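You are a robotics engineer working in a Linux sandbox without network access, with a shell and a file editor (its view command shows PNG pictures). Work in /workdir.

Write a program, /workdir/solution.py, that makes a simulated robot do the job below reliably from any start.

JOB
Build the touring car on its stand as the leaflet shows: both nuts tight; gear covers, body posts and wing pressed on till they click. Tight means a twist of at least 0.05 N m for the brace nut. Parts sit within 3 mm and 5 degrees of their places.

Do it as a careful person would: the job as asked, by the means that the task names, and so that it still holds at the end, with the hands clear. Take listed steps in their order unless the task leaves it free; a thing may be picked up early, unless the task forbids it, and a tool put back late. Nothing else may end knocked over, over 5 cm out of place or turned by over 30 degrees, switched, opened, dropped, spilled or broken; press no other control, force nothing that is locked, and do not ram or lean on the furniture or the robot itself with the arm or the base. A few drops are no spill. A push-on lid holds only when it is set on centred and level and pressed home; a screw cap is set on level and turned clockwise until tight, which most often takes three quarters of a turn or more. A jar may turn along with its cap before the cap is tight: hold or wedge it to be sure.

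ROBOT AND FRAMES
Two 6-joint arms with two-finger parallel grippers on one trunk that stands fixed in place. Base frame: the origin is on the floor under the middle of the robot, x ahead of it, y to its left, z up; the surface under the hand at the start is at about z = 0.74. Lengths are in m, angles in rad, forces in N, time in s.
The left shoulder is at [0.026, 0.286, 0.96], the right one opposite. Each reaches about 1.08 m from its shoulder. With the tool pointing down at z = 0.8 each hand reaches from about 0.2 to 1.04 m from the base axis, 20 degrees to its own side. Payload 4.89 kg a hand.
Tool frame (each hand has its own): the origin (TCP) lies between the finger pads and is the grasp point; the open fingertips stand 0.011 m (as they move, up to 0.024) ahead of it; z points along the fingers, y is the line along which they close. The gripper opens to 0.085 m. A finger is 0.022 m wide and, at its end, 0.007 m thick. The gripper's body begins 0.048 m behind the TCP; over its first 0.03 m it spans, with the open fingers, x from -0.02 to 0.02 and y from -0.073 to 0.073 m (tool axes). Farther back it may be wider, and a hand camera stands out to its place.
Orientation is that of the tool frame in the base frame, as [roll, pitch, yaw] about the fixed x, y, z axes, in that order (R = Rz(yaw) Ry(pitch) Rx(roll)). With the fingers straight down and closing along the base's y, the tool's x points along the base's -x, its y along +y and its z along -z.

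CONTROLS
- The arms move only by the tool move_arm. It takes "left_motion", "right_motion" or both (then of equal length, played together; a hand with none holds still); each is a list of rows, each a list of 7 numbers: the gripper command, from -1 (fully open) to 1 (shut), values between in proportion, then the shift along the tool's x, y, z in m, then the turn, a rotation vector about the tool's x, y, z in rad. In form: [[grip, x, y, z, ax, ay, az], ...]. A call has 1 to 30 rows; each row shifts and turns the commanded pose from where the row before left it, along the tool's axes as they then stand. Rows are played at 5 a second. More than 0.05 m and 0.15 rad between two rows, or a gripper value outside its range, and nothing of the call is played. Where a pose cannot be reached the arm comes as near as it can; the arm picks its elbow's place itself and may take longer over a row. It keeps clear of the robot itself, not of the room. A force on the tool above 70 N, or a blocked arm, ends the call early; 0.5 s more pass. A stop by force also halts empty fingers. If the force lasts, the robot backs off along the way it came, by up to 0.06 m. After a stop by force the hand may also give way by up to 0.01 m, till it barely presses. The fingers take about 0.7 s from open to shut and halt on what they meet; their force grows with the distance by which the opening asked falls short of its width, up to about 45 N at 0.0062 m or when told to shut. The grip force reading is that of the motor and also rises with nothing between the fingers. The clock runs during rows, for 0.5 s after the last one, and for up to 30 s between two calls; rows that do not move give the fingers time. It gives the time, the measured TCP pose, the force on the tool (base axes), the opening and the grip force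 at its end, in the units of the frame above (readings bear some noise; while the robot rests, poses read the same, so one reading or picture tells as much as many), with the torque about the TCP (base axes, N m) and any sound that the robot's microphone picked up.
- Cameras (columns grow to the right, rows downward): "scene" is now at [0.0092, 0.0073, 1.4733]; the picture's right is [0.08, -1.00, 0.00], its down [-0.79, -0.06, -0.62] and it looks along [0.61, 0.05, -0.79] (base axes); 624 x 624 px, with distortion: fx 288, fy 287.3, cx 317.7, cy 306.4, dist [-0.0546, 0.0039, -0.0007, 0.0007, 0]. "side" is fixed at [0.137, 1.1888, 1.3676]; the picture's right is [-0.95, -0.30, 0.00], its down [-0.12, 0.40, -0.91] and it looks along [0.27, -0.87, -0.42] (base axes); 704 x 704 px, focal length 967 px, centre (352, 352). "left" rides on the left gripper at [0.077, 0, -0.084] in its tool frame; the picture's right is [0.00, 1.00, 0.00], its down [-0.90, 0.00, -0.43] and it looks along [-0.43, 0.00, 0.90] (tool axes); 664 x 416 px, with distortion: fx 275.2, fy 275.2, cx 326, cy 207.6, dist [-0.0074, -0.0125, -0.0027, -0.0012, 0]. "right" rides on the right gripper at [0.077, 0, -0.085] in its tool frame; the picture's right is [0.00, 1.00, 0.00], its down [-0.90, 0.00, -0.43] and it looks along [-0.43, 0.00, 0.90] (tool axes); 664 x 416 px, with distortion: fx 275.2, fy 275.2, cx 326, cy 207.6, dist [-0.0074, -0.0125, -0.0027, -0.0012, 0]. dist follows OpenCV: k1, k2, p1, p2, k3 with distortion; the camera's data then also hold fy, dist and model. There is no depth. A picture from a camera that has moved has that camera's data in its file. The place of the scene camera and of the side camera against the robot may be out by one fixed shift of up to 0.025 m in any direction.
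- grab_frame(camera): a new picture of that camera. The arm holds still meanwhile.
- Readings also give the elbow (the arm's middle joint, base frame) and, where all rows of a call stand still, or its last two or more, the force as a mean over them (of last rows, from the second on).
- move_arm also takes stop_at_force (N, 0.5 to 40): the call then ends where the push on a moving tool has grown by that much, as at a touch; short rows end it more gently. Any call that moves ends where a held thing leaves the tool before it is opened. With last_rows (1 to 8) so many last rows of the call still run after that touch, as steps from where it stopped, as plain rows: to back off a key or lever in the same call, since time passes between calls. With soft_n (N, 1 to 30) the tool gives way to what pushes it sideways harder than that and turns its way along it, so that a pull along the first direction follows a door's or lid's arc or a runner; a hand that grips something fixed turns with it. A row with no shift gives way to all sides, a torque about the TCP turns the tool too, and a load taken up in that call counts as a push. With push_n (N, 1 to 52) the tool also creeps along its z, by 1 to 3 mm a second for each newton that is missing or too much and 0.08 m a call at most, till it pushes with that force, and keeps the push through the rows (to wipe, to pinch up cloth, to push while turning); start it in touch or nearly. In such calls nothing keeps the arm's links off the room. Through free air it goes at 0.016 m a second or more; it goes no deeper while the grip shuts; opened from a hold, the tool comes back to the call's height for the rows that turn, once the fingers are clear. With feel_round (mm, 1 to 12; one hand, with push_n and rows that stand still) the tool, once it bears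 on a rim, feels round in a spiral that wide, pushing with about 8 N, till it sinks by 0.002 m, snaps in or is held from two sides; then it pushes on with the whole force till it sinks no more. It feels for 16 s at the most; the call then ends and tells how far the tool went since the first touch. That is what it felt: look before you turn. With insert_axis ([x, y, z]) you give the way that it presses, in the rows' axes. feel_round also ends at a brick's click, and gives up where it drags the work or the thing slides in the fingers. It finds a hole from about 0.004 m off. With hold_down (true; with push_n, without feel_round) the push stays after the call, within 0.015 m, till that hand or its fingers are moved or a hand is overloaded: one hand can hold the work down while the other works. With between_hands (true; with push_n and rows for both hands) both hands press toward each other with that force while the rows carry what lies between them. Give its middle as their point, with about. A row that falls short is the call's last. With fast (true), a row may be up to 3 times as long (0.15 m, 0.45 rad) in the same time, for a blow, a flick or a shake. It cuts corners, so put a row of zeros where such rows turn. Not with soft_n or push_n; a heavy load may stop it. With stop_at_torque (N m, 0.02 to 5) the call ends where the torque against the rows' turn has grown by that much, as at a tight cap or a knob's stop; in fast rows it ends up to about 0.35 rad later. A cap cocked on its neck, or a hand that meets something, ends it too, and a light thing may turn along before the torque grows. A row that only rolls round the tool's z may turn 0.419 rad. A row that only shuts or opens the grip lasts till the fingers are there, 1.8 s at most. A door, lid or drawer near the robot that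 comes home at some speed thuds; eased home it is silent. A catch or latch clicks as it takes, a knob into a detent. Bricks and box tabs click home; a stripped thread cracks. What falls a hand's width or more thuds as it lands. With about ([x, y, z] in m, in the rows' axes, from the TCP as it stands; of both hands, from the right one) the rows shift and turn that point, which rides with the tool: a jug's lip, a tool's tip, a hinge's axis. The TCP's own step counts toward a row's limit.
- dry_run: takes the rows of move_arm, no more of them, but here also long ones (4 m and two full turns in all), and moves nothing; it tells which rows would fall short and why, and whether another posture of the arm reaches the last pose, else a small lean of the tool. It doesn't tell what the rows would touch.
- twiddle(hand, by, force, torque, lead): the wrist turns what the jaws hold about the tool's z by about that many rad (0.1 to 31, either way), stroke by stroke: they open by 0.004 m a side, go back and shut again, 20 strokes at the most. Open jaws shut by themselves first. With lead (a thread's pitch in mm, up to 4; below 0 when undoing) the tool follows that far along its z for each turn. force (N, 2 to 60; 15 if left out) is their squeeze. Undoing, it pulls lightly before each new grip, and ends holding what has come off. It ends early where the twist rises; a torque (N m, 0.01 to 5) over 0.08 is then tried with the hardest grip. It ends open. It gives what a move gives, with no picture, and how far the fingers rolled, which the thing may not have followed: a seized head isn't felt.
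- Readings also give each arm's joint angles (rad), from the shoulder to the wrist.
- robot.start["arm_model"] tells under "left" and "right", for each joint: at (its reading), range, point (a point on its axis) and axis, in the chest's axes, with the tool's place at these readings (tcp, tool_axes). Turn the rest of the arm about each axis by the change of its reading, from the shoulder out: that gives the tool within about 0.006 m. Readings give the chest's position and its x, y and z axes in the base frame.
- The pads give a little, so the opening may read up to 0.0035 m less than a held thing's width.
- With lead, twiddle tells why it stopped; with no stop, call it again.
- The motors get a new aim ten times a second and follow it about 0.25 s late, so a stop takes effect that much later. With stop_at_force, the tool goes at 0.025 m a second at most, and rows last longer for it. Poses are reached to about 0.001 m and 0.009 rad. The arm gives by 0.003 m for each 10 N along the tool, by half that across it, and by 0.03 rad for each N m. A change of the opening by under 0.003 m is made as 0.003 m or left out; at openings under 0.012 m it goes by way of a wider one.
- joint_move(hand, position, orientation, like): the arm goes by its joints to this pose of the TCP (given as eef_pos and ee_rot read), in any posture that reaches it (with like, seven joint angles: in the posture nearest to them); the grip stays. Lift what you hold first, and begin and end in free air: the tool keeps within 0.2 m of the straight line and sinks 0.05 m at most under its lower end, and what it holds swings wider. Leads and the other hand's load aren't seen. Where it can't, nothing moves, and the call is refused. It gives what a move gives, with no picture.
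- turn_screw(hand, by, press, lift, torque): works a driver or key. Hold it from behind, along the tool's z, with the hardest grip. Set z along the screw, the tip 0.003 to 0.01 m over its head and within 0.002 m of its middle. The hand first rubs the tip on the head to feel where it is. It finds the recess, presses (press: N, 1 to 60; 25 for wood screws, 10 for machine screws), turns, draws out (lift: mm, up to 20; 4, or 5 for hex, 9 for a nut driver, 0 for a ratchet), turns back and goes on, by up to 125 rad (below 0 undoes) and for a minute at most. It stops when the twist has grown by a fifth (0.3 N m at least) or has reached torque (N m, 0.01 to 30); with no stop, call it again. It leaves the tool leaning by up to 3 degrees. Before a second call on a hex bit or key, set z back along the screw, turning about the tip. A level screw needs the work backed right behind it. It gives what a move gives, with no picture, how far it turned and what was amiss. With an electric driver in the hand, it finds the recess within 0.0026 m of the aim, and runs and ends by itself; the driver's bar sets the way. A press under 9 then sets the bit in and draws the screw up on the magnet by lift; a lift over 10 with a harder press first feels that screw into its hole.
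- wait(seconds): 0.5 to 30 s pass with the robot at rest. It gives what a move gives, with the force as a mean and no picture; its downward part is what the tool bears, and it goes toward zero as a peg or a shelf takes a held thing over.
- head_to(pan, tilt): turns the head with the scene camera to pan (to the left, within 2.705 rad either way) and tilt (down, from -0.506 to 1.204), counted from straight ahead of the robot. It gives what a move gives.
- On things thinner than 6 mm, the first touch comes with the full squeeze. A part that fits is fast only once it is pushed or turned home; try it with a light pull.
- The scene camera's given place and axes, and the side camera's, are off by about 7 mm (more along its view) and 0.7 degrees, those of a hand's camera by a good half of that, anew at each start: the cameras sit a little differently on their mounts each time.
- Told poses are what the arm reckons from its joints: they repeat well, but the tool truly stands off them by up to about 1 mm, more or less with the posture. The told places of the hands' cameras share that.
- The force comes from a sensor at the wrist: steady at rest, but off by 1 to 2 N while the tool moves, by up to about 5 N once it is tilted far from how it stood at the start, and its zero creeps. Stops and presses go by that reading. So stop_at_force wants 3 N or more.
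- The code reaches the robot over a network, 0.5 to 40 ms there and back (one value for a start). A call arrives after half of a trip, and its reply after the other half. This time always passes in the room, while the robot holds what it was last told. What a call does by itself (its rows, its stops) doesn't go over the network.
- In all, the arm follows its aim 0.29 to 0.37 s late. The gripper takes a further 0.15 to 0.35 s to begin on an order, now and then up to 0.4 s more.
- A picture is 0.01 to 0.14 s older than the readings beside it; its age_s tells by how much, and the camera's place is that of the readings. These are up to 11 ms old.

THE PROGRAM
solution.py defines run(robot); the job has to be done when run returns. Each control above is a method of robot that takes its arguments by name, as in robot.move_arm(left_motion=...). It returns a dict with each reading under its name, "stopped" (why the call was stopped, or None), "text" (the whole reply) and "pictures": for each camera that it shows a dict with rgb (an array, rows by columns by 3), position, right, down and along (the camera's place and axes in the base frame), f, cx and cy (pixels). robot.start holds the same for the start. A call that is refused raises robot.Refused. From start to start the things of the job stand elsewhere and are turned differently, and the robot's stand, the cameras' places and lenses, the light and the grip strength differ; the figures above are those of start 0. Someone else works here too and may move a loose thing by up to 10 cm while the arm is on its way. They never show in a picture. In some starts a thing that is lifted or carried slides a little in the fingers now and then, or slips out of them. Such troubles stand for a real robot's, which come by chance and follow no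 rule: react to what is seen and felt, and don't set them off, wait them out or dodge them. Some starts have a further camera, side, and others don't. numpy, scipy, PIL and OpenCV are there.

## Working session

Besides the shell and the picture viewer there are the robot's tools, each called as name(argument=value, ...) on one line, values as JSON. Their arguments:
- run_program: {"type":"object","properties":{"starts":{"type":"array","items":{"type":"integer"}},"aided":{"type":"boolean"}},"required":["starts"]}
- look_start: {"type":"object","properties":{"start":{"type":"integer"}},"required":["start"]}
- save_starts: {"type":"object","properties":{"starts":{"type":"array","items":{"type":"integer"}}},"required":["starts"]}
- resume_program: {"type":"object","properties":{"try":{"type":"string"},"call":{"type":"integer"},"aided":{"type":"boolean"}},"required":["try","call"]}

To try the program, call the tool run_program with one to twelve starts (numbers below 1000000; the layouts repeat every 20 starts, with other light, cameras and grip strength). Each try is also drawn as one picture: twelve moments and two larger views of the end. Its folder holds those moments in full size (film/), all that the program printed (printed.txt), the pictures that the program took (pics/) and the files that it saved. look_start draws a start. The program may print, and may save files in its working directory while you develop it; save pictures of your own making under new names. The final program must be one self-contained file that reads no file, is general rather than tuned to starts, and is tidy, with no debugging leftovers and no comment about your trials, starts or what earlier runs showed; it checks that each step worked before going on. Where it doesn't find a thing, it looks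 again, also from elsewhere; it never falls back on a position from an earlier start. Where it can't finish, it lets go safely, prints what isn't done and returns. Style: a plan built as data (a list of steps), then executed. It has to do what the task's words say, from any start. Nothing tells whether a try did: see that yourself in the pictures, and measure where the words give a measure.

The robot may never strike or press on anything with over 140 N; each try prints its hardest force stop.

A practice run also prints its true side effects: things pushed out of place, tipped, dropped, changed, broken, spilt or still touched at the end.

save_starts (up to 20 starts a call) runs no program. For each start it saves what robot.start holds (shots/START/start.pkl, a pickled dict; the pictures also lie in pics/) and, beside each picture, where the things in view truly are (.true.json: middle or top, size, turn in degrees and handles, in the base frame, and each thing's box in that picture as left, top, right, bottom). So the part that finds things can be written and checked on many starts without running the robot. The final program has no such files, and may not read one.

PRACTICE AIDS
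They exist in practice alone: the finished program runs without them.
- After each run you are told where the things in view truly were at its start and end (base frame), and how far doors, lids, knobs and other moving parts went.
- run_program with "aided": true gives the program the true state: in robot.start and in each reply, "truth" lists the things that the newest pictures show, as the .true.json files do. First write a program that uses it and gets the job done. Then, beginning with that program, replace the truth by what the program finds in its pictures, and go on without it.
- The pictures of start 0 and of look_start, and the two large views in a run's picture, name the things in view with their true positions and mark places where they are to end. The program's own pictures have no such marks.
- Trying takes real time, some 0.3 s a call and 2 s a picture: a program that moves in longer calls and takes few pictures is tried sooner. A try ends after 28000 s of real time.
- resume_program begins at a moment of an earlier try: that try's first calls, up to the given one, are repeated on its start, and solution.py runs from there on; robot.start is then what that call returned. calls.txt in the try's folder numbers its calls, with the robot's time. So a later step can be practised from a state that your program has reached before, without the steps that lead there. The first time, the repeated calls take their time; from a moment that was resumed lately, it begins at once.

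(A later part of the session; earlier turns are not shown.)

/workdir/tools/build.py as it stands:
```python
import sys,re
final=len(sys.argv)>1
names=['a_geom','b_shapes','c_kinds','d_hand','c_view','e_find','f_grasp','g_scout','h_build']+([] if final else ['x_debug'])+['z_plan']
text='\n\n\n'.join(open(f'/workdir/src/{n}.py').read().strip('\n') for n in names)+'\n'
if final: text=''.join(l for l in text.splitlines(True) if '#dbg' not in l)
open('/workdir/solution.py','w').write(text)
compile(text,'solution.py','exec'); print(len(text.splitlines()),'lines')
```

```bash
cd /workdir && cat src/d_hand.py src/z_plan.py src/x_debug.py
```

```text
# ---------------------------------------------------------------------------
# The arms
# ---------------------------------------------------------------------------

DOWN = np.diag([-1.0, 1.0, -1.0])
OPEN = 85.0


class Trouble(Exception):
    """A step did not go as planned; tool is the pose that the hand should be wary of from now on, if any."""

    def __init__(self, message, tool=None):
        super().__init__(message)
        self.tool = tool


class Lost(Trouble):
    """Trying the step again would not help."""


@dataclass(eq=False)
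class Load:
    """A held part, the grasp that it was taken with, and its pose in the tool's frame then and now."""
    part: Part
    grasp: 'Grasp'
    taken: np.ndarray
    pose: np.ndarray


class Hand:
    """One arm with its gripper and camera. Rows add up on the commanded pose, which is kept in aim."""

    WRIST, ASIDE, LINK, REACH, ROLL = 242, 134, 100, 800, 2.98

    def __init__(self, robot, side):
        self.robot, self.side = robot, side
        self.sign = 1 if side == 'left' else -1
        start = robot.start
        self.base = (np.array(start['chest position']) + start['arm_model'][side]['point'][0]) * 1000
        self.read(start)
        self.aim = self.pose
        self.asked, self.load = OPEN, None
        self.home = pose_of((420, self.sign * 600, 1080), DOWN)
        self.told_mount = inverse(self.pose) @ told_pose(start['pictures'][side])
        self.mount, self.calibrated = self.told_mount, False
        self.mat_colour = None

    def read(self, reply):
        value = lambda name: np.array(reply[f'{self.side}_{name}'])
        self.pose = pose_of(value('eef_pos') * 1000, Rotation.from_euler('xyz', value('ee_rot')).as_matrix())
        self.opening = float(value('opening')) * 1000
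        self.force = value('mean force' if f'{self.side}_mean force' in reply else 'ft_force')
        self.text = reply.get('text', '')

    def joints(self, position, along):
        """The frame of the wrist's joints: x runs back along the last but one, y outward along the one before."""
        centre = position - self.WRIST * along
        x, y, _ = centre - self.base
        bearing = math.atan2(y, x) + self.sign * math.asin(min(1, self.ASIDE / math.hypot(x, y)))
        leftward = np.array([-math.sin(bearing), math.cos(bearing), 0])
        back = unit(cross(leftward, along))
        return pose_of(centre, np.array([back, self.sign * leftward, self.sign * cross(back, leftward)]).T)

    def wrist(self, position, along):
        """The tool's axes with the last joint at zero."""
        back = self.joints(position, along)[:3, 0]
        return np.array([back, cross(along, back), along]).T

    def posture(self, pose):
        """How far the arm is stretched, the height of its wrist and the angle of its last joint."""
        position, along = pose[:3, 3], pose[:3, 2]
        frame = self.wrist(position, along)
        joint = position - self.WRIST * along + self.LINK * frame[:, 0]
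        stretch = math.sqrt(max(0, np.sum(np.square(joint - self.base)) - self.ASIDE ** 2))
        return stretch, joint[2], heading(frame.T @ pose[:3, :3])

    def reaches(self, pose, floor):
        """Whether the arm gets to the pose, with its wrist well above the floor and not far on the other's side."""
        stretch, height, roll = self.posture(pose)
        return 200 < stretch < self.REACH and height > floor + 122 and abs(roll) < self.ROLL and self.sign * pose[1, 3] > -330

    def strain(self, pose):
        """A cost for poses near the limits of the arm or on the other's side."""
        stretch, _, roll = self.posture(pose)
        return 0.03 * max(0, stretch - self.REACH + 50) + max(0, abs(roll) - 2.2) + 0.005 * max(0, 60 - self.sign * pose[1, 3])

    def drawn_in(self, pose):
        """The pose, brought toward the shoulder as far as is needed to reach it."""
        while self.posture(pose)[0] > self.REACH + 5:
            pose = shifted(pose, 5 * unit(self.base - pose[:3, 3]) * [1, 1, 0])
        return pose

    def line(self, start, goal, step=40):
        """Poses along a straight line; the last joint turns the way that stays within its range."""
        way, tilt = goal[:3, 3] - start[:3, 3], rotvec(swing(start[:3, 2], goal[:3, 2]))
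        roll, length = self.posture(start)[2], np.linalg.norm(way)
        spin = self.posture(goal)[2] - roll
        count = max(1, math.ceil(max(length / step, (abs(spin) + np.linalg.norm(tilt)) / 0.13 + length / 60)))
        while True:
            poses = []
            for t in np.arange(1, count + 1) / count:
                position = start[:3, 3] + t * way
                poses.append(pose_of(position, self.wrist(position, turn(tilt, t) @ start[:3, 2]) @ turn(Z, roll + t * spin)))
            if max(np.linalg.norm(offset(a, b)[3:]) for a, b in itertools.pairwise([start] + poses)) < 0.145:
                return poses
            count += count // 4 + 1

    def rows(self, poses):
        rows = []
        for pose in poses:
            step = offset(self.aim, pose)
            rows.append([1 - 2 * self.asked / OPEN, *(step[:3] / 1000).tolist(), *step[3:].tolist()])
            self.aim = pose
        return rows

    def move(self, poses, **options):
        """One call of the arm; notices when the load is lost."""
        before = self.aim
        try:
            reply = self.robot.move_arm(**{f'{self.side}_motion': self.rows(poses)}, **options)
        except self.robot.Refused as refusal:
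            self.aim = before
            raise Trouble(f'the {self.side} arm refused: {refusal}', poses[-1])
        self.read(reply)
        if (reply['stopped'] and options.get('stop_at_force') != 3 and 'feel_round' not in options) or 'heard' in self.text: note('   ', self.side, heard(reply), self.force)  #dbg
        if reply['stopped']:
            self.aim = self.pose
        if self.load and (self.opening < self.asked + 1 or 'left the tool' in self.text):
            part, self.load = self.load.part, None
            part.last_seen = self.pose[:3, 3]
            raise Trouble(f'the {part.kind.name} slipped out of the fingers')
        return reply

    def play(self, poses, **options):
        """Runs through the poses; tells whether the arm was stopped on the way."""
        for first in range(0, len(poses), 30):
            reply = self.move(poses[first:first + 30], **options)
            error = offset(self.aim, self.pose)
            if reply['stopped']:
                return True
            if np.linalg.norm(error[:3]) < 1.2:
                self.aim = nudged(self.aim, 0.2 * error)
        return False

    def follow(self, poses, tolerance=5):
        """Moves through free air and comes to rest at the last pose, making up for the error that rows gather."""
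        goal = poses[-1]
        for tries_left in (2, 1, 0):
            if self.play(poses + [goal]):
                break
            miss = np.linalg.norm(self.pose[:3, 3] - goal[:3, 3])
            if miss > 6: note('    short by', self.pose[:3, 3] - goal[:3, 3], self.posture(goal))  #dbg
            if miss < (2 if tries_left else tolerance):
                return
            self.aim = self.pose if miss < 15 else self.aim
            poses = self.line(self.aim, goal) + [goal]
        self.aim = self.pose
        raise Trouble(f'the {self.side} arm did not get where it was sent')

    def go(self, goal):
        self.follow(self.line(self.aim, goal))

    def creep(self, goal, force, step=5, still=0):
        """Moves slowly to the goal and rests for so many rows; tells whether the push grew by that force on the way."""
        return self.play(self.line(self.aim, goal, step) + [goal] * still, stop_at_force=force)

    def corrected(self, goal):
        """The aim that brings the tool nearest to the goal; the arm goes in steps of 1 mm and half a degree."""
        shift, spin = goal[:3, 3] - self.pose[:3, 3], rotvec(goal @ inverse(self.pose)) / (0.5 * DEG)
        return pose_of(self.aim[:3, 3] + np.rint(shift), turn(np.rint(spin), 0.5 * DEG) @ self.aim[:3, :3])

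    def settle(self, goal):
        if np.abs(offset(self.aim, aim := self.corrected(goal))).max() > 1e-6:
            self.creep(aim, 8)

    def push_down(self, push, rows, **options):
        """Creeps straight down for so many rows till it pushes with that force."""
        before = self.pose  #dbg
        self.move([self.aim] * rows, push_n=push, insert_axis=(-self.aim[2, :3]).tolist(), **options)
        note('    feel' if options else '    bear', options.get('feel_round', rows), push, self.pose[:3, 3] - before[:3, 3], self.force, [l.split(':')[-1][:50] for l in self.text.split('\n') if 'first touch' in l or 'stopped' in l])  #dbg
        self.aim = self.pose

    def grip(self, opening):
        self.asked = min(max(opening, 0), OPEN)
        self.play([self.aim] * 3)

    def twiddle(self, by, torque):
        """Screws the held nut down; gives how far the fingers rolled and whether the twist rose to the torque."""
        reply = self.robot.twiddle(hand=self.side, by=by, force=15, torque=torque, lead=0.7)
        self.read(reply)
        self.aim, self.asked = self.pose, self.opening
        return abs(reply['fingers rolled']), 'torque' in (reply['stopped'] or '')

    def look(self):
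        return View(self.robot.grab_frame(camera=self.side)['pictures'][self.side], self)

    def arm(self, pose):
        """The shapes behind the fingers with the tool at that pose."""
        return [(WRIST_SHAPE, pose), (JOINTS_SHAPE, self.joints(pose[:3, 3], pose[:3, 2]))]

    def held(self, pose):
        return [(self.load.part.kind.shape, pose @ self.load.pose)] if self.load else []

    def body(self, pose):
        return self.arm(pose) + [(gripper_shape(round(self.asked)), pose)] + self.held(pose)

    def view_pose(self, target, bearing, slant, distance):
        """The tool pose that has the target in the clear part of the picture, seen from the given distance
        along a ray that is slanted from straight down toward the bearing."""
        ray = turn(Z, bearing) @ turn(Y, -slant) @ np.c_[Y, X, -Z]
        return pose_of(target - distance * ray[:, 2], ray @ turn(X, -15 * DEG)) @ inverse(self.mount)

    def leaned(self, pose, pivot):
        """The pose, then the same leaned ever farther about the pivot, the way that lengthens the reach."""
        axis = unit(np.cross(pivot - self.base, Z))
        return [pose_of(pivot, turn(axis, lean * DEG)) @ shifted(pose, -pivot) for lean in range(0, 45, 6)]
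# ---------------------------------------------------------------------------
# The leaflet
# ---------------------------------------------------------------------------

PLAN = [
    Step('battery', [Seat('battery', (14, -35, 22), entry=6)]),
    Step('battery brace', [Seat('brace', (14, -35, 41), entry=12)]),
    Step('brace nuts', [Seat('nut', (x, -35, 45), entry=8, proud=4.5, push=5, screwed=True) for x in (-32, 60)]),
    Step('speed control', [Seat('control', (-16.5, 33, 22), entry=6)]),
    Step('steering servo', [Seat('servo', (-55.3, 33, 22), entry=6)]),
    Step('receiver', [Seat('receiver', (-56, -35, 22), entry=6)]),
    Step('motor', [Seat('motor', (30, 27.1, 41.6), entry=14)]),
    Step('axles', [Seat('axle', (x, 0, 41.6), entry=18) for x in (-100, 100)]),
    Step('drive shaft', [Seat('shaft', (0, 0, 42.1), entry=14.5)]),
    Step('gear covers', [Seat('cover', (x, 0, 46.75), entry=4.75, proud=1.1) for x in (-100, 100)],
         spots=((-100, 59.25, 0), (100, 59.25, 0))),
    Step('top deck', [Seat('deck', (0, 0, 62.7), entry=11.8, push=4)]),
    Step('body posts', [Seat('post', (x, 0, 65.7), entry=8.8, proud=1.4, push=5) for x in (-131, 131)],
         spots=((-131, 97.7, 0), (131, 97.7, 0))),
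    Step('wing', [Seat('wing', (152.2, 0, 51), entry=11, proud=2, push=5)], spots=((-95, 65.7, 0), (155, 80.7, 8))),
    Step('bumper', [Seat('bumper', (-151.5, 0, 22), entry=17.6, push=5, slack=10.5, dodge=(-6, 0))]),
]


def run(robot):
    builder, to_do = Builder(robot), list(PLAN)
    watch(robot, builder)  #dbg
    try:
        builder.take_stock()
        while to_do:
            builder.carry_out(to_do[0])
            to_do.pop(0)
        print('The car is built.')
    except (Trouble, robot.Refused) as trouble:
        print(f'Stopped: {trouble}. Not done: {", ".join(step.title for step in to_do)}.')
    finally:  #dbg
        store()  #dbg
    try:
        builder.leave()
    except (Trouble, robot.Refused) as trouble:
        print(f'The hands could not be taken clear: {trouble}.')
    last_look(builder)  #dbg
import pickle, time, copy
STATE = dict(clock=0, calls=0, log=[], file=None, builder=None, truth={})
def fmt(v):
    if isinstance(v, (float, np.floating)): return f'{v:.2f}' if abs(v) < 10 else f'{v:.1f}'
    if isinstance(v, np.ndarray): return '[' + ' '.join(f'{x:.1f}' for x in v.ravel()) + ']'
    if isinstance(v, (list, tuple)): return '(' + ' '.join(fmt(x) for x in v) + ')'
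    return str(v)
def note(*a):
    if STATE['file']: print(f"{STATE['calls']:4d} {STATE['clock']:5.0f}", *map(fmt, a), file=STATE['file'], flush=True)
def heard(reply): return [l for l in reply['text'].split('\n') if 'heard' in l or 'stopped' in l]
def where(bench, kind, pose):
    p = inverse(bench.mat) @ pose
    return moved(p, kind.shape.middle), round(angle_between(p[:3, 2], Z) / DEG), round(heading(p) / DEG)
def slid(kind, tool, a, b):
    a, b = inverse(tool) @ a, inverse(tool) @ b
    return moved(b, kind.shape.middle) - moved(a, kind.shape.middle), rotvec(b @ inverse(a))[1] / DEG
def describe(m):
    g = m.grasp.tool; tip = g[:3, 3] + g[:3, 2] * tip_reach(m.grasp.width)
    return (f"{m.hand.side} {'aside' if m.aside else 'seat'} c{m.grasp.cost:.1f} w{m.grasp.width:.0f}+{m.opening - m.grasp.width:.0f}/{m.release - m.grasp.width:.0f}"
            f" tip{fmt(tip)} lean {lean(m.pose @ g) / DEG:.0f}/{lean(m.target @ g) / DEG:.0f} pull {np.linalg.norm(m.pull):.0f}")
def shape_name(shape):
    return 'CHASSIS' if shape is CHASSIS else 'FIXTURES' if shape is FIXTURES else [n for n, s in SHAPES.items() if s is shape][0]
def keep(tag, views, items):
    b = STATE['builder']
    if b is None: return
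    if len(STATE['log']) % 10 == 9: store(False)
    STATE['log'].append(dict(tag=tag, call=STATE['calls'], views=[v.info for v in views], items=[(shape_name(s), p) for s, p in items],
        car=b.bench.car, mat=b.bench.mat, parts=[(p.kind.name, p.pose, p.fitted) for p in b.bench.parts],
        hands={h.side: dict(mount=h.mount, told_mount=h.told_mount, mat_colour=h.mat_colour, pose=h.pose, asked=h.asked) for h in b.hands}))
def store(say=True):
    pickle.dump(dict(log=STATE['log'], truth=STATE['truth'], start={k: v for k, v in STATE['start'].items()}), open('log.pkl', 'wb'))
    if say: note('cpu', time.process_time(), 'real', time.time() - STATE['t0'])
def watch(robot, builder):
    STATE.update(file=open('notes.txt', 'w'), builder=builder, start=robot.start, t0=time.time())
    class Spy:
        start, Refused = robot.start, robot.Refused
        def __getattr__(self, name):
            def call(**k):
                r = getattr(robot, name)(**k); STATE['calls'] += 1; STATE['clock'] = r.get('clock', STATE['clock'])
                if name == 'grab_frame' and 'truth' in r: STATE['truth'][STATE['calls']] = r['truth']
                return r
            return call
    for h in builder.hands: h.robot = Spy()
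    old = View.__init__
    def init(self, picture, hand):
        old(self, picture, hand)
        self.info = dict(call=STATE['calls'], side=hand.side, opening=hand.opening, picture={k: v for k, v in picture.items() if k != 'rgb'})
    View.__init__ = init
    import builtins
    def tee(*a, **k):
        builtins.print(*a, **k)
        if 'file' not in k: note('!!', *a)
    globals()['print'] = tee
def last_look(builder):
    try:
        c = builder.bench.car[:3, 3] + 50 * Z; h = builder.hands[0]
        keep('end', builder.look_from(h, [builder.outlook(h, c, b, s, 250) for b, s in ((0, 45), (0, 0), (-60, 45))]), builder.bench.things())
        builder.park(h)
    except Exception as e:
        note('last look failed', repr(e))
    finally:
        store()
```

```bash
cd /workdir && cat src/g_scout.py src/c_kinds.py
```

```text
# ---------------------------------------------------------------------------
# Getting about the bench and looking at it
# ---------------------------------------------------------------------------

MAT_HEIGHT = 748
LOOKOUTS = [(730, 0, 0), (680, 100, -25), (680, -100, 25), (800, 0, 20), (600, 0, -20)]  # x, y, bearing
CALIBRATION_VIEWS = [(0, -10, 40), (0, 40, 40), (-90, 38, 0), (-90, -5, 0), (90, -5, 0), (90, 38, 0)]  # bearing, slant, y
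SURVEY_SPOTS = [(30, 110), (-90, 110), (-210, 110), (-210, 320), (-90, 320), (30, 320)]  # from the chassis


class Scout:
    """Moves the hands over the bench, one at a time, and keeps track of what lies there."""

    def __init__(self, robot):
        self.hands = [Hand(robot, side) for side in ('left', 'right')]
        self.bench = None

    def clearance(self, hand, poses, limit):
        things = self.bench.obstacles()
        return min(gap(shape, at, things, limit) for pose in poses for shape, at in hand.body(pose))

    def overhead(self, hand, pose):
        """The pose, drawn back by the freest way till hand and load are higher than everything on the mat."""
        rise = highest(self.bench.things()) + 12 - lowest(hand.body(pose))
        if rise < 2:
            return pose
        ways = [Z] if lean(pose) < 5 * DEG else [Z, (Z + pose[:3, 2] / pose[2, 2]) / 2, pose[:3, 2] / pose[2, 2]]
        if len(ways) > 1:
            rises = np.arange(6, rise, 12).tolist() + [rise]
            ways.sort(key=lambda way: -self.clearance(hand, [shifted(pose, up * way) for up in rises], 3))
        return shifted(pose, rise * ways[0])

    def rise(self, hand):
        if (top := self.overhead(hand, hand.aim)) is not hand.aim:
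            hand.follow(hand.line(hand.aim, top), tolerance=30)

    def cross_over(self, hand, goal):
        """Moves a raised hand to the goal, by a detour toward the robot if the room is in the way."""
        for back, up in sorted(itertools.product((0, 70, 140, 210), (0, 25, 50)), key=sum):
            turns = [hand.drawn_in(shifted(end, (-back, 0, up))) for end in (hand.aim, goal)]
            stops = [hand.aim, *turns, goal] if back + up else [hand.aim, goal]
            poses = [pose for a, b in itertools.pairwise(stops) for pose in hand.line(a, b)]
            if self.clearance(hand, poses[1:-1] or poses, 6) > min(5, self.clearance(hand, [hand.aim, goal], 6) - 0.5):
                return hand.follow(poses, tolerance=5)
        raise Trouble(f'the {hand.side} hand has no free way')

    def park(self, hand):
        if np.linalg.norm(hand.aim[:3, 3] - hand.home[:3, 3]) > 20:
            self.rise(hand)
            self.cross_over(hand, hand.home)

    def travel(self, hand, goal, opening=None, alone=True):
        """Brings the hand up, across and down to the goal; if alone, the other hand gets out of the way first."""
        for other in self.hands if alone else ():
            if other is not hand:
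                self.park(other)
        self.rise(hand)
        if opening is not None and abs(opening - hand.asked) > 1:
            hand.grip(opening)
        top = self.overhead(hand, goal)
        self.cross_over(hand, hand.drawn_in(top))
        if np.linalg.norm(hand.aim[:3, 3] - goal[:3, 3]) > 1 and hand.creep(goal, 8, still=1):
            raise Trouble(f'the {hand.side} hand met something on its way down', goal)

    def outlook(self, hand, target, bearing, slant, distance):
        """A pose for a view of the target that the arm reaches with room to spare, or None."""
        for pose in hand.leaned(hand.view_pose(target, bearing * DEG, slant * DEG, distance), target):
            if hand.reaches(pose, self.bench.mat[2, 3]):
                body = hand.arm(pose) + [(gripper_shape(round(OPEN)), pose)]
                free = all(gap(*shape, self.bench.obstacles(), 16) > 15 for shape in body)
                return pose if free and not self.bench.wariness(pose) else None
        return None

    def look_from(self, hand, poses):
        views = []
        for pose in poses:
            if pose is not None:
                self.travel(hand, pose, OPEN)
                views.append(hand.look())
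        return views

    def measure_up(self, hand):
        """Calibrates the hand's camera on the chassis; tells whether the chassis truly is there."""
        centre = self.bench.car[:3, 3]
        views = self.look_from(hand, [self.outlook(hand, centre + (0, hand.sign * y, 25), bearing, slant, 200)
                                      for bearing, slant, y in CALIBRATION_VIEWS])
        if len(views) < 3:
            return False
        hand.mat_colour = mat_colour(views, self.bench.mat)
        car, disagreement = calibrate(hand, views, self.bench.car)
        agreement = fit(CHASSIS, car, views, (1, 1, 1, 0.01, 0.01, 0.01))[1].mean()
        note('calibrated', hand.side, car[:3, 3], offset(hand.told_mount, hand.mount)[:3], disagreement, agreement)  #dbg
        keep('cal', views, [(CHASSIS, car)])  #dbg
        if disagreement > 2.5 or agreement < 0.3:
            return False
        self.bench, hand.calibrated = Bench(car), True
        return True

    def find_chassis(self):
        left, right = self.hands
        right.go(right.home)
        for x, y, bearing in LOOKOUTS:
            pose = left.view_pose(np.array([x, y, MAT_HEIGHT]), bearing * DEG, 25 * DEG, 450)
            self.travel(left, pose) if self.bench else left.go(pose)
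            view = left.look()
            left.mat_colour = mat_colour([view], pose_of((x, y, MAT_HEIGHT), turn(Z, -90 * DEG)))
            car, agreement = spot_chassis(view, MAT_HEIGHT)
            note('chassis', agreement, car is not None and car[:3, 3], car is not None and heading(car) / DEG)  #dbg
            if agreement > 0.34:
                self.bench = Bench(car)
                if all(self.measure_up(hand) for hand in self.hands):
                    return
        raise Trouble('the chassis is not to be found')

    def survey(self, bearing, slant):
        """Pictures of the whole bench."""
        views = []
        for hand in sorted(self.hands, key=lambda hand: hand.aim is hand.home or hand.sign * hand.aim[1, 3] > 550):
            targets = [self.bench.mat[:3, 3] + (x, hand.sign * y, 0) for x, y in SURVEY_SPOTS]
            views += self.look_from(hand, [self.outlook(hand, target, hand.sign * bearing, slant, 265) for target in targets])
        return views

    def review(self, views, first=None, levels=(0,)):
        """Forgets loose parts that the views don't show where they were, and looks for all that are missing."""
        bench = self.bench
        for part in bench.parts:
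            if part.pose is not None and not part.fitted:
                place, things = moved(part.pose, part.kind.shape.middle), bench.things(but=part)
                chosen = best_views(views, place, things, 2)
                if len(chosen) > 1 and Likeness(part.kind.shape, part.kind.key, chosen, things, place)(part.pose) < 0.2:
                    note('  forget', part.kind.name)  #dbg
                    part.pose, part.last_seen = None, place
        for raised, kind in itertools.product(levels, KINDS.values()):
            missing = sorted((p for p in bench.parts if p.kind is kind and p.pose is None), key=lambda p: p is not first)
            if missing and (not raised or first in missing):
                for part, (score, pose) in zip(missing, search(kind, views, bench, bench.things(), len(missing), raised)):
                    note('  found', kind.name, score, where(bench, kind, pose), raised)  #dbg
                    if score > LIKELY:
                        part.pose = pose
        keep('review', views, bench.things())  #dbg

    def take_stock(self):
        """Finds the chassis, then the parts."""
        self.find_chassis()
        bench, views = self.bench, self.survey(0, 10)
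        bench.mat = fit(FIXTURES, bench.mat, views, (2, 2, 0.5, 1e-4, 1e-4, 0.01), [(CHASSIS, bench.car)])[0]
        self.review(views)

    def hunt(self, part):
        """Finds a missing part: round the place where it was last, else anywhere on the bench."""
        if part.last_seen is not None:
            target = np.r_[part.last_seen[:2], self.bench.mat[2, 3]]
            hand = self.hands[int(target[1] < 0)]
            poses = [self.outlook(hand, target, *way, 270) for way in ((-70, 35), (0, 0), (70, 35), (0, 35))]
            self.review(self.look_from(hand, poses), part, (0, 24, 44, 62))
        for bearing, slant in ((0, 10), (60, 32), (-60, 32)):
            if part.pose is None:
                self.review(self.survey(bearing, slant), part, (0, 24, 44, 62))
        if part.pose is None:
            raise Lost(f'the {part.kind.name} is not to be found')

    def close_views(self, shape, pose, things, hand=None):
        """Two near pictures that show the shape well from different sides."""
        target, points = moved(pose, shape.middle), moved(pose, shape.points[::len(shape.points) // 40 + 1])
        long = pose[:3, np.argmax(shape.high - shape.low)]
        hand, options = hand or self.hands[int(target[1] < 0)], []
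        near = [(other, inverse(at)) for other, at in things
                if np.linalg.norm(moved(at, other.middle) - target) < other.radius + shape.radius + 100]
        for bearing, slant in itertools.product(range(-180, 180, 30), (-18, 10, 38)):
            if (tool := self.outlook(hand, target, bearing, slant, max(175, 1.5 * shape.radius))) is not None:
                eye = (tool @ hand.mount)[:3, 3]
                hidden = sum(other.hides(moved(to, eye), moved(to, points)) for other, to in near) > 0
                ray = unit(target - eye)
                worth = 1 - np.mean(hidden) - 0.25 * abs(long @ ray) * (shape.radius > 60)
                options.append((tool, worth, ray - 0.6 * long * (long @ ray), hand.posture(tool)[2]))
        now = hand.posture(hand.aim)[2]
        pair = max(itertools.permutations(options, 2), default=options, key=lambda two: (
            two[0][1] * two[1][1] * min(np.linalg.norm(two[0][2] - two[1][2]), 0.7)
            + 0.02 * two[0][1] - 0.012 * (abs(two[0][3] - now) + abs(two[1][3] - two[0][3]) + abs(two[1][3]))))
        return self.look_from(hand, [option[0] for option in pair])

    def locate(self, part):
        """Measures the pose of a loose part from near by."""
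        kind = part.kind
        for _ in range(4):
            if part.pose is None:
                self.hunt(part)
            things, expected = self.bench.things(but=part), part.pose
            views = self.close_views(kind.shape, expected, things)
            score, part.pose = search(kind, views, self.bench, things, expected=expected)[0] if views else (0, expected)
            note('  located', kind.name, score, where(self.bench, kind, part.pose), misfit(kind, part.pose, expected))  #dbg
            keep('locate ' + kind.name, views, [(kind.shape, part.pose), (kind.shape, expected)])  #dbg
            if score < LIKELY:
                part.pose, part.last_seen = None, expected[:3, 3]
            elif misfit(kind, part.pose, expected)[0] < 15:
                return
        raise Trouble(f'the {kind.name} is not to be made out')
@dataclass(eq=False)
class Kind:
    """A sort of part. key is the colour it is noticed by; spin is the axis it is round about, if any;
    twin says that a half turn about its z leaves it the same, plain that its top and bottom look much alike,
    hollow that it has a flat top and is open below, soft that it squashes in a grip, tippy that it easily
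    topples toward its x."""
    name: str
    key: str
    spin: np.ndarray = None
    twin: bool = False
    plain: bool = False
    hollow: bool = False
    soft: bool = False
    tippy: bool = False
    count: int = 1

    def __post_init__(self):
        self.shape = SHAPES[self.name]
        hulls = [ConvexHull(s.corners) for s in self.shape.solids]
        keyed = np.array([h.area * (s.colour == self.key) for h, s in zip(hulls, self.shape.solids)])
        self.key_point = np.average(self.shape.centres, axis=0, weights=keyed)
        self.key_area = keyed.sum() / 4
        self.mass_point = np.average(self.shape.centres, axis=0, weights=[h.volume for h in hulls])
        self.ups = self.resting_ways()
        self.toppled = max(self.ups, key=lambda up: up @ (Z - X))

    def resting_ways(self):
        """The directions that can point up while the part lies still, upright first."""
        around = np.array([np.cos(np.arange(24) * 15 * DEG), np.sin(np.arange(24) * 15 * DEG), np.zeros(24)])
        ups = [Z]
        for plane in faces_and_edges(self.shape.corners)[0]:
            foot = self.shape.corners[self.shape.corners @ plane[:3] + plane[3] > -0.3]
            wide = ((foot - self.mass_point) @ swing(Z, plane[:3]) @ around).max(axis=0).min() > 0.4
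            if wide and all(self.apart(-plane[:3], up) > 12 * DEG for up in ups):
                ups.append(-plane[:3])
        return ups

    def apart(self, a, b):
        """The angle between two directions of the part, as far as its symmetry tells them apart."""
        if self.spin is not None:
            return abs(angle_between(a, self.spin) - angle_between(b, self.spin))
        return min(angle_between(a, b * flip) for flip in ([1, 1, 1], [-1, -1, 1])[:1 + self.twin])

    def resting(self, up, yaw, place):
        """The pose in which the part lies with its key point over the place."""
        rot = turn(Z, yaw) @ swing(up, Z)
        x, y, _ = rot @ self.key_point
        return pose_of(place - np.array([x, y, (self.shape.corners @ up).min()]), rot)


KINDS = {kind.name: kind for kind in (
    Kind('axle', 'cream', spin=Y, twin=True, count=2), Kind('deck', 'green', twin=True), Kind('shaft', 'red', spin=X),
    Kind('battery', 'purple', twin=True, plain=True), Kind('wing', 'teal', tippy=True),
    Kind('cover', 'orange', twin=True, hollow=True, count=2), Kind('brace', 'yellow', twin=True), Kind('servo', 'blue'),
    Kind('control', 'green', twin=True), Kind('motor', 'white', spin=X), Kind('bumper', 'grey', plain=True, soft=True),
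    Kind('nut', 'brass', spin=Z, count=2), Kind('receiver', 'white', twin=True, plain=True),
    Kind('post', 'white', spin=Z, count=2))}


@dataclass(eq=False)
class Part:
    """One part. Its pose is in the base frame while it is loose and in the car's once it is fitted;
    it is None while the part is in a hand or has not been found."""
    kind: Kind
    pose: np.ndarray = None
    fitted: bool = False
    last_seen: np.ndarray = None


class Bench:
    """What is known of the workplace. The mat's frame is the car's, but stays put when the chassis shifts."""

    def __init__(self, car):
        self.car = car
        self.mat = pose_of(car[:3, 3], turn(Z, heading(car)))
        self.parts = [Part(kind) for kind in KINDS.values() for _ in range(kind.count)]
        self.mishaps = []

    def wariness(self, tool):
        """A cost for tool poses like those at which something went wrong before."""
        steps = [np.abs(offset(pose, tool)) for pose in self.mishaps]
        return 2.5 * sum(step[:3].max() < 15 and step[3:].max() < 12 * DEG for step in steps)

    def things(self, but=None):
        """The shapes on the mat with their poses."""
        return [(CHASSIS, self.car), (FIXTURES, self.mat)] + [
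            (part.kind.shape, self.car @ part.pose if part.fitted else part.pose)
            for part in self.parts if part.pose is not None and part is not but]

    def obstacles(self, but=None):
        return [(ROOM, self.mat)] + self.things(but)

    def level(self, points):
        """The height of the mat or the table under the points."""
        low, high = MAT.corners.min(axis=0), MAT.corners.max(axis=0)
        local = moved(inverse(self.mat), points)
        return self.mat[2, 3] + low[2] * ((local < low + 4) | (local > high - 4))[..., :2].any(axis=-1)

    def holds(self, place):
        """Whether a part of the kit can lie there."""
        x, y, _ = moved(inverse(self.mat), place)
        return abs(x) < 530 and -300 < y < (125 if abs(x) < 175 else 260)
```

```bash
cd /workdir && python tools/build.py
```

```text
2144 lines
```

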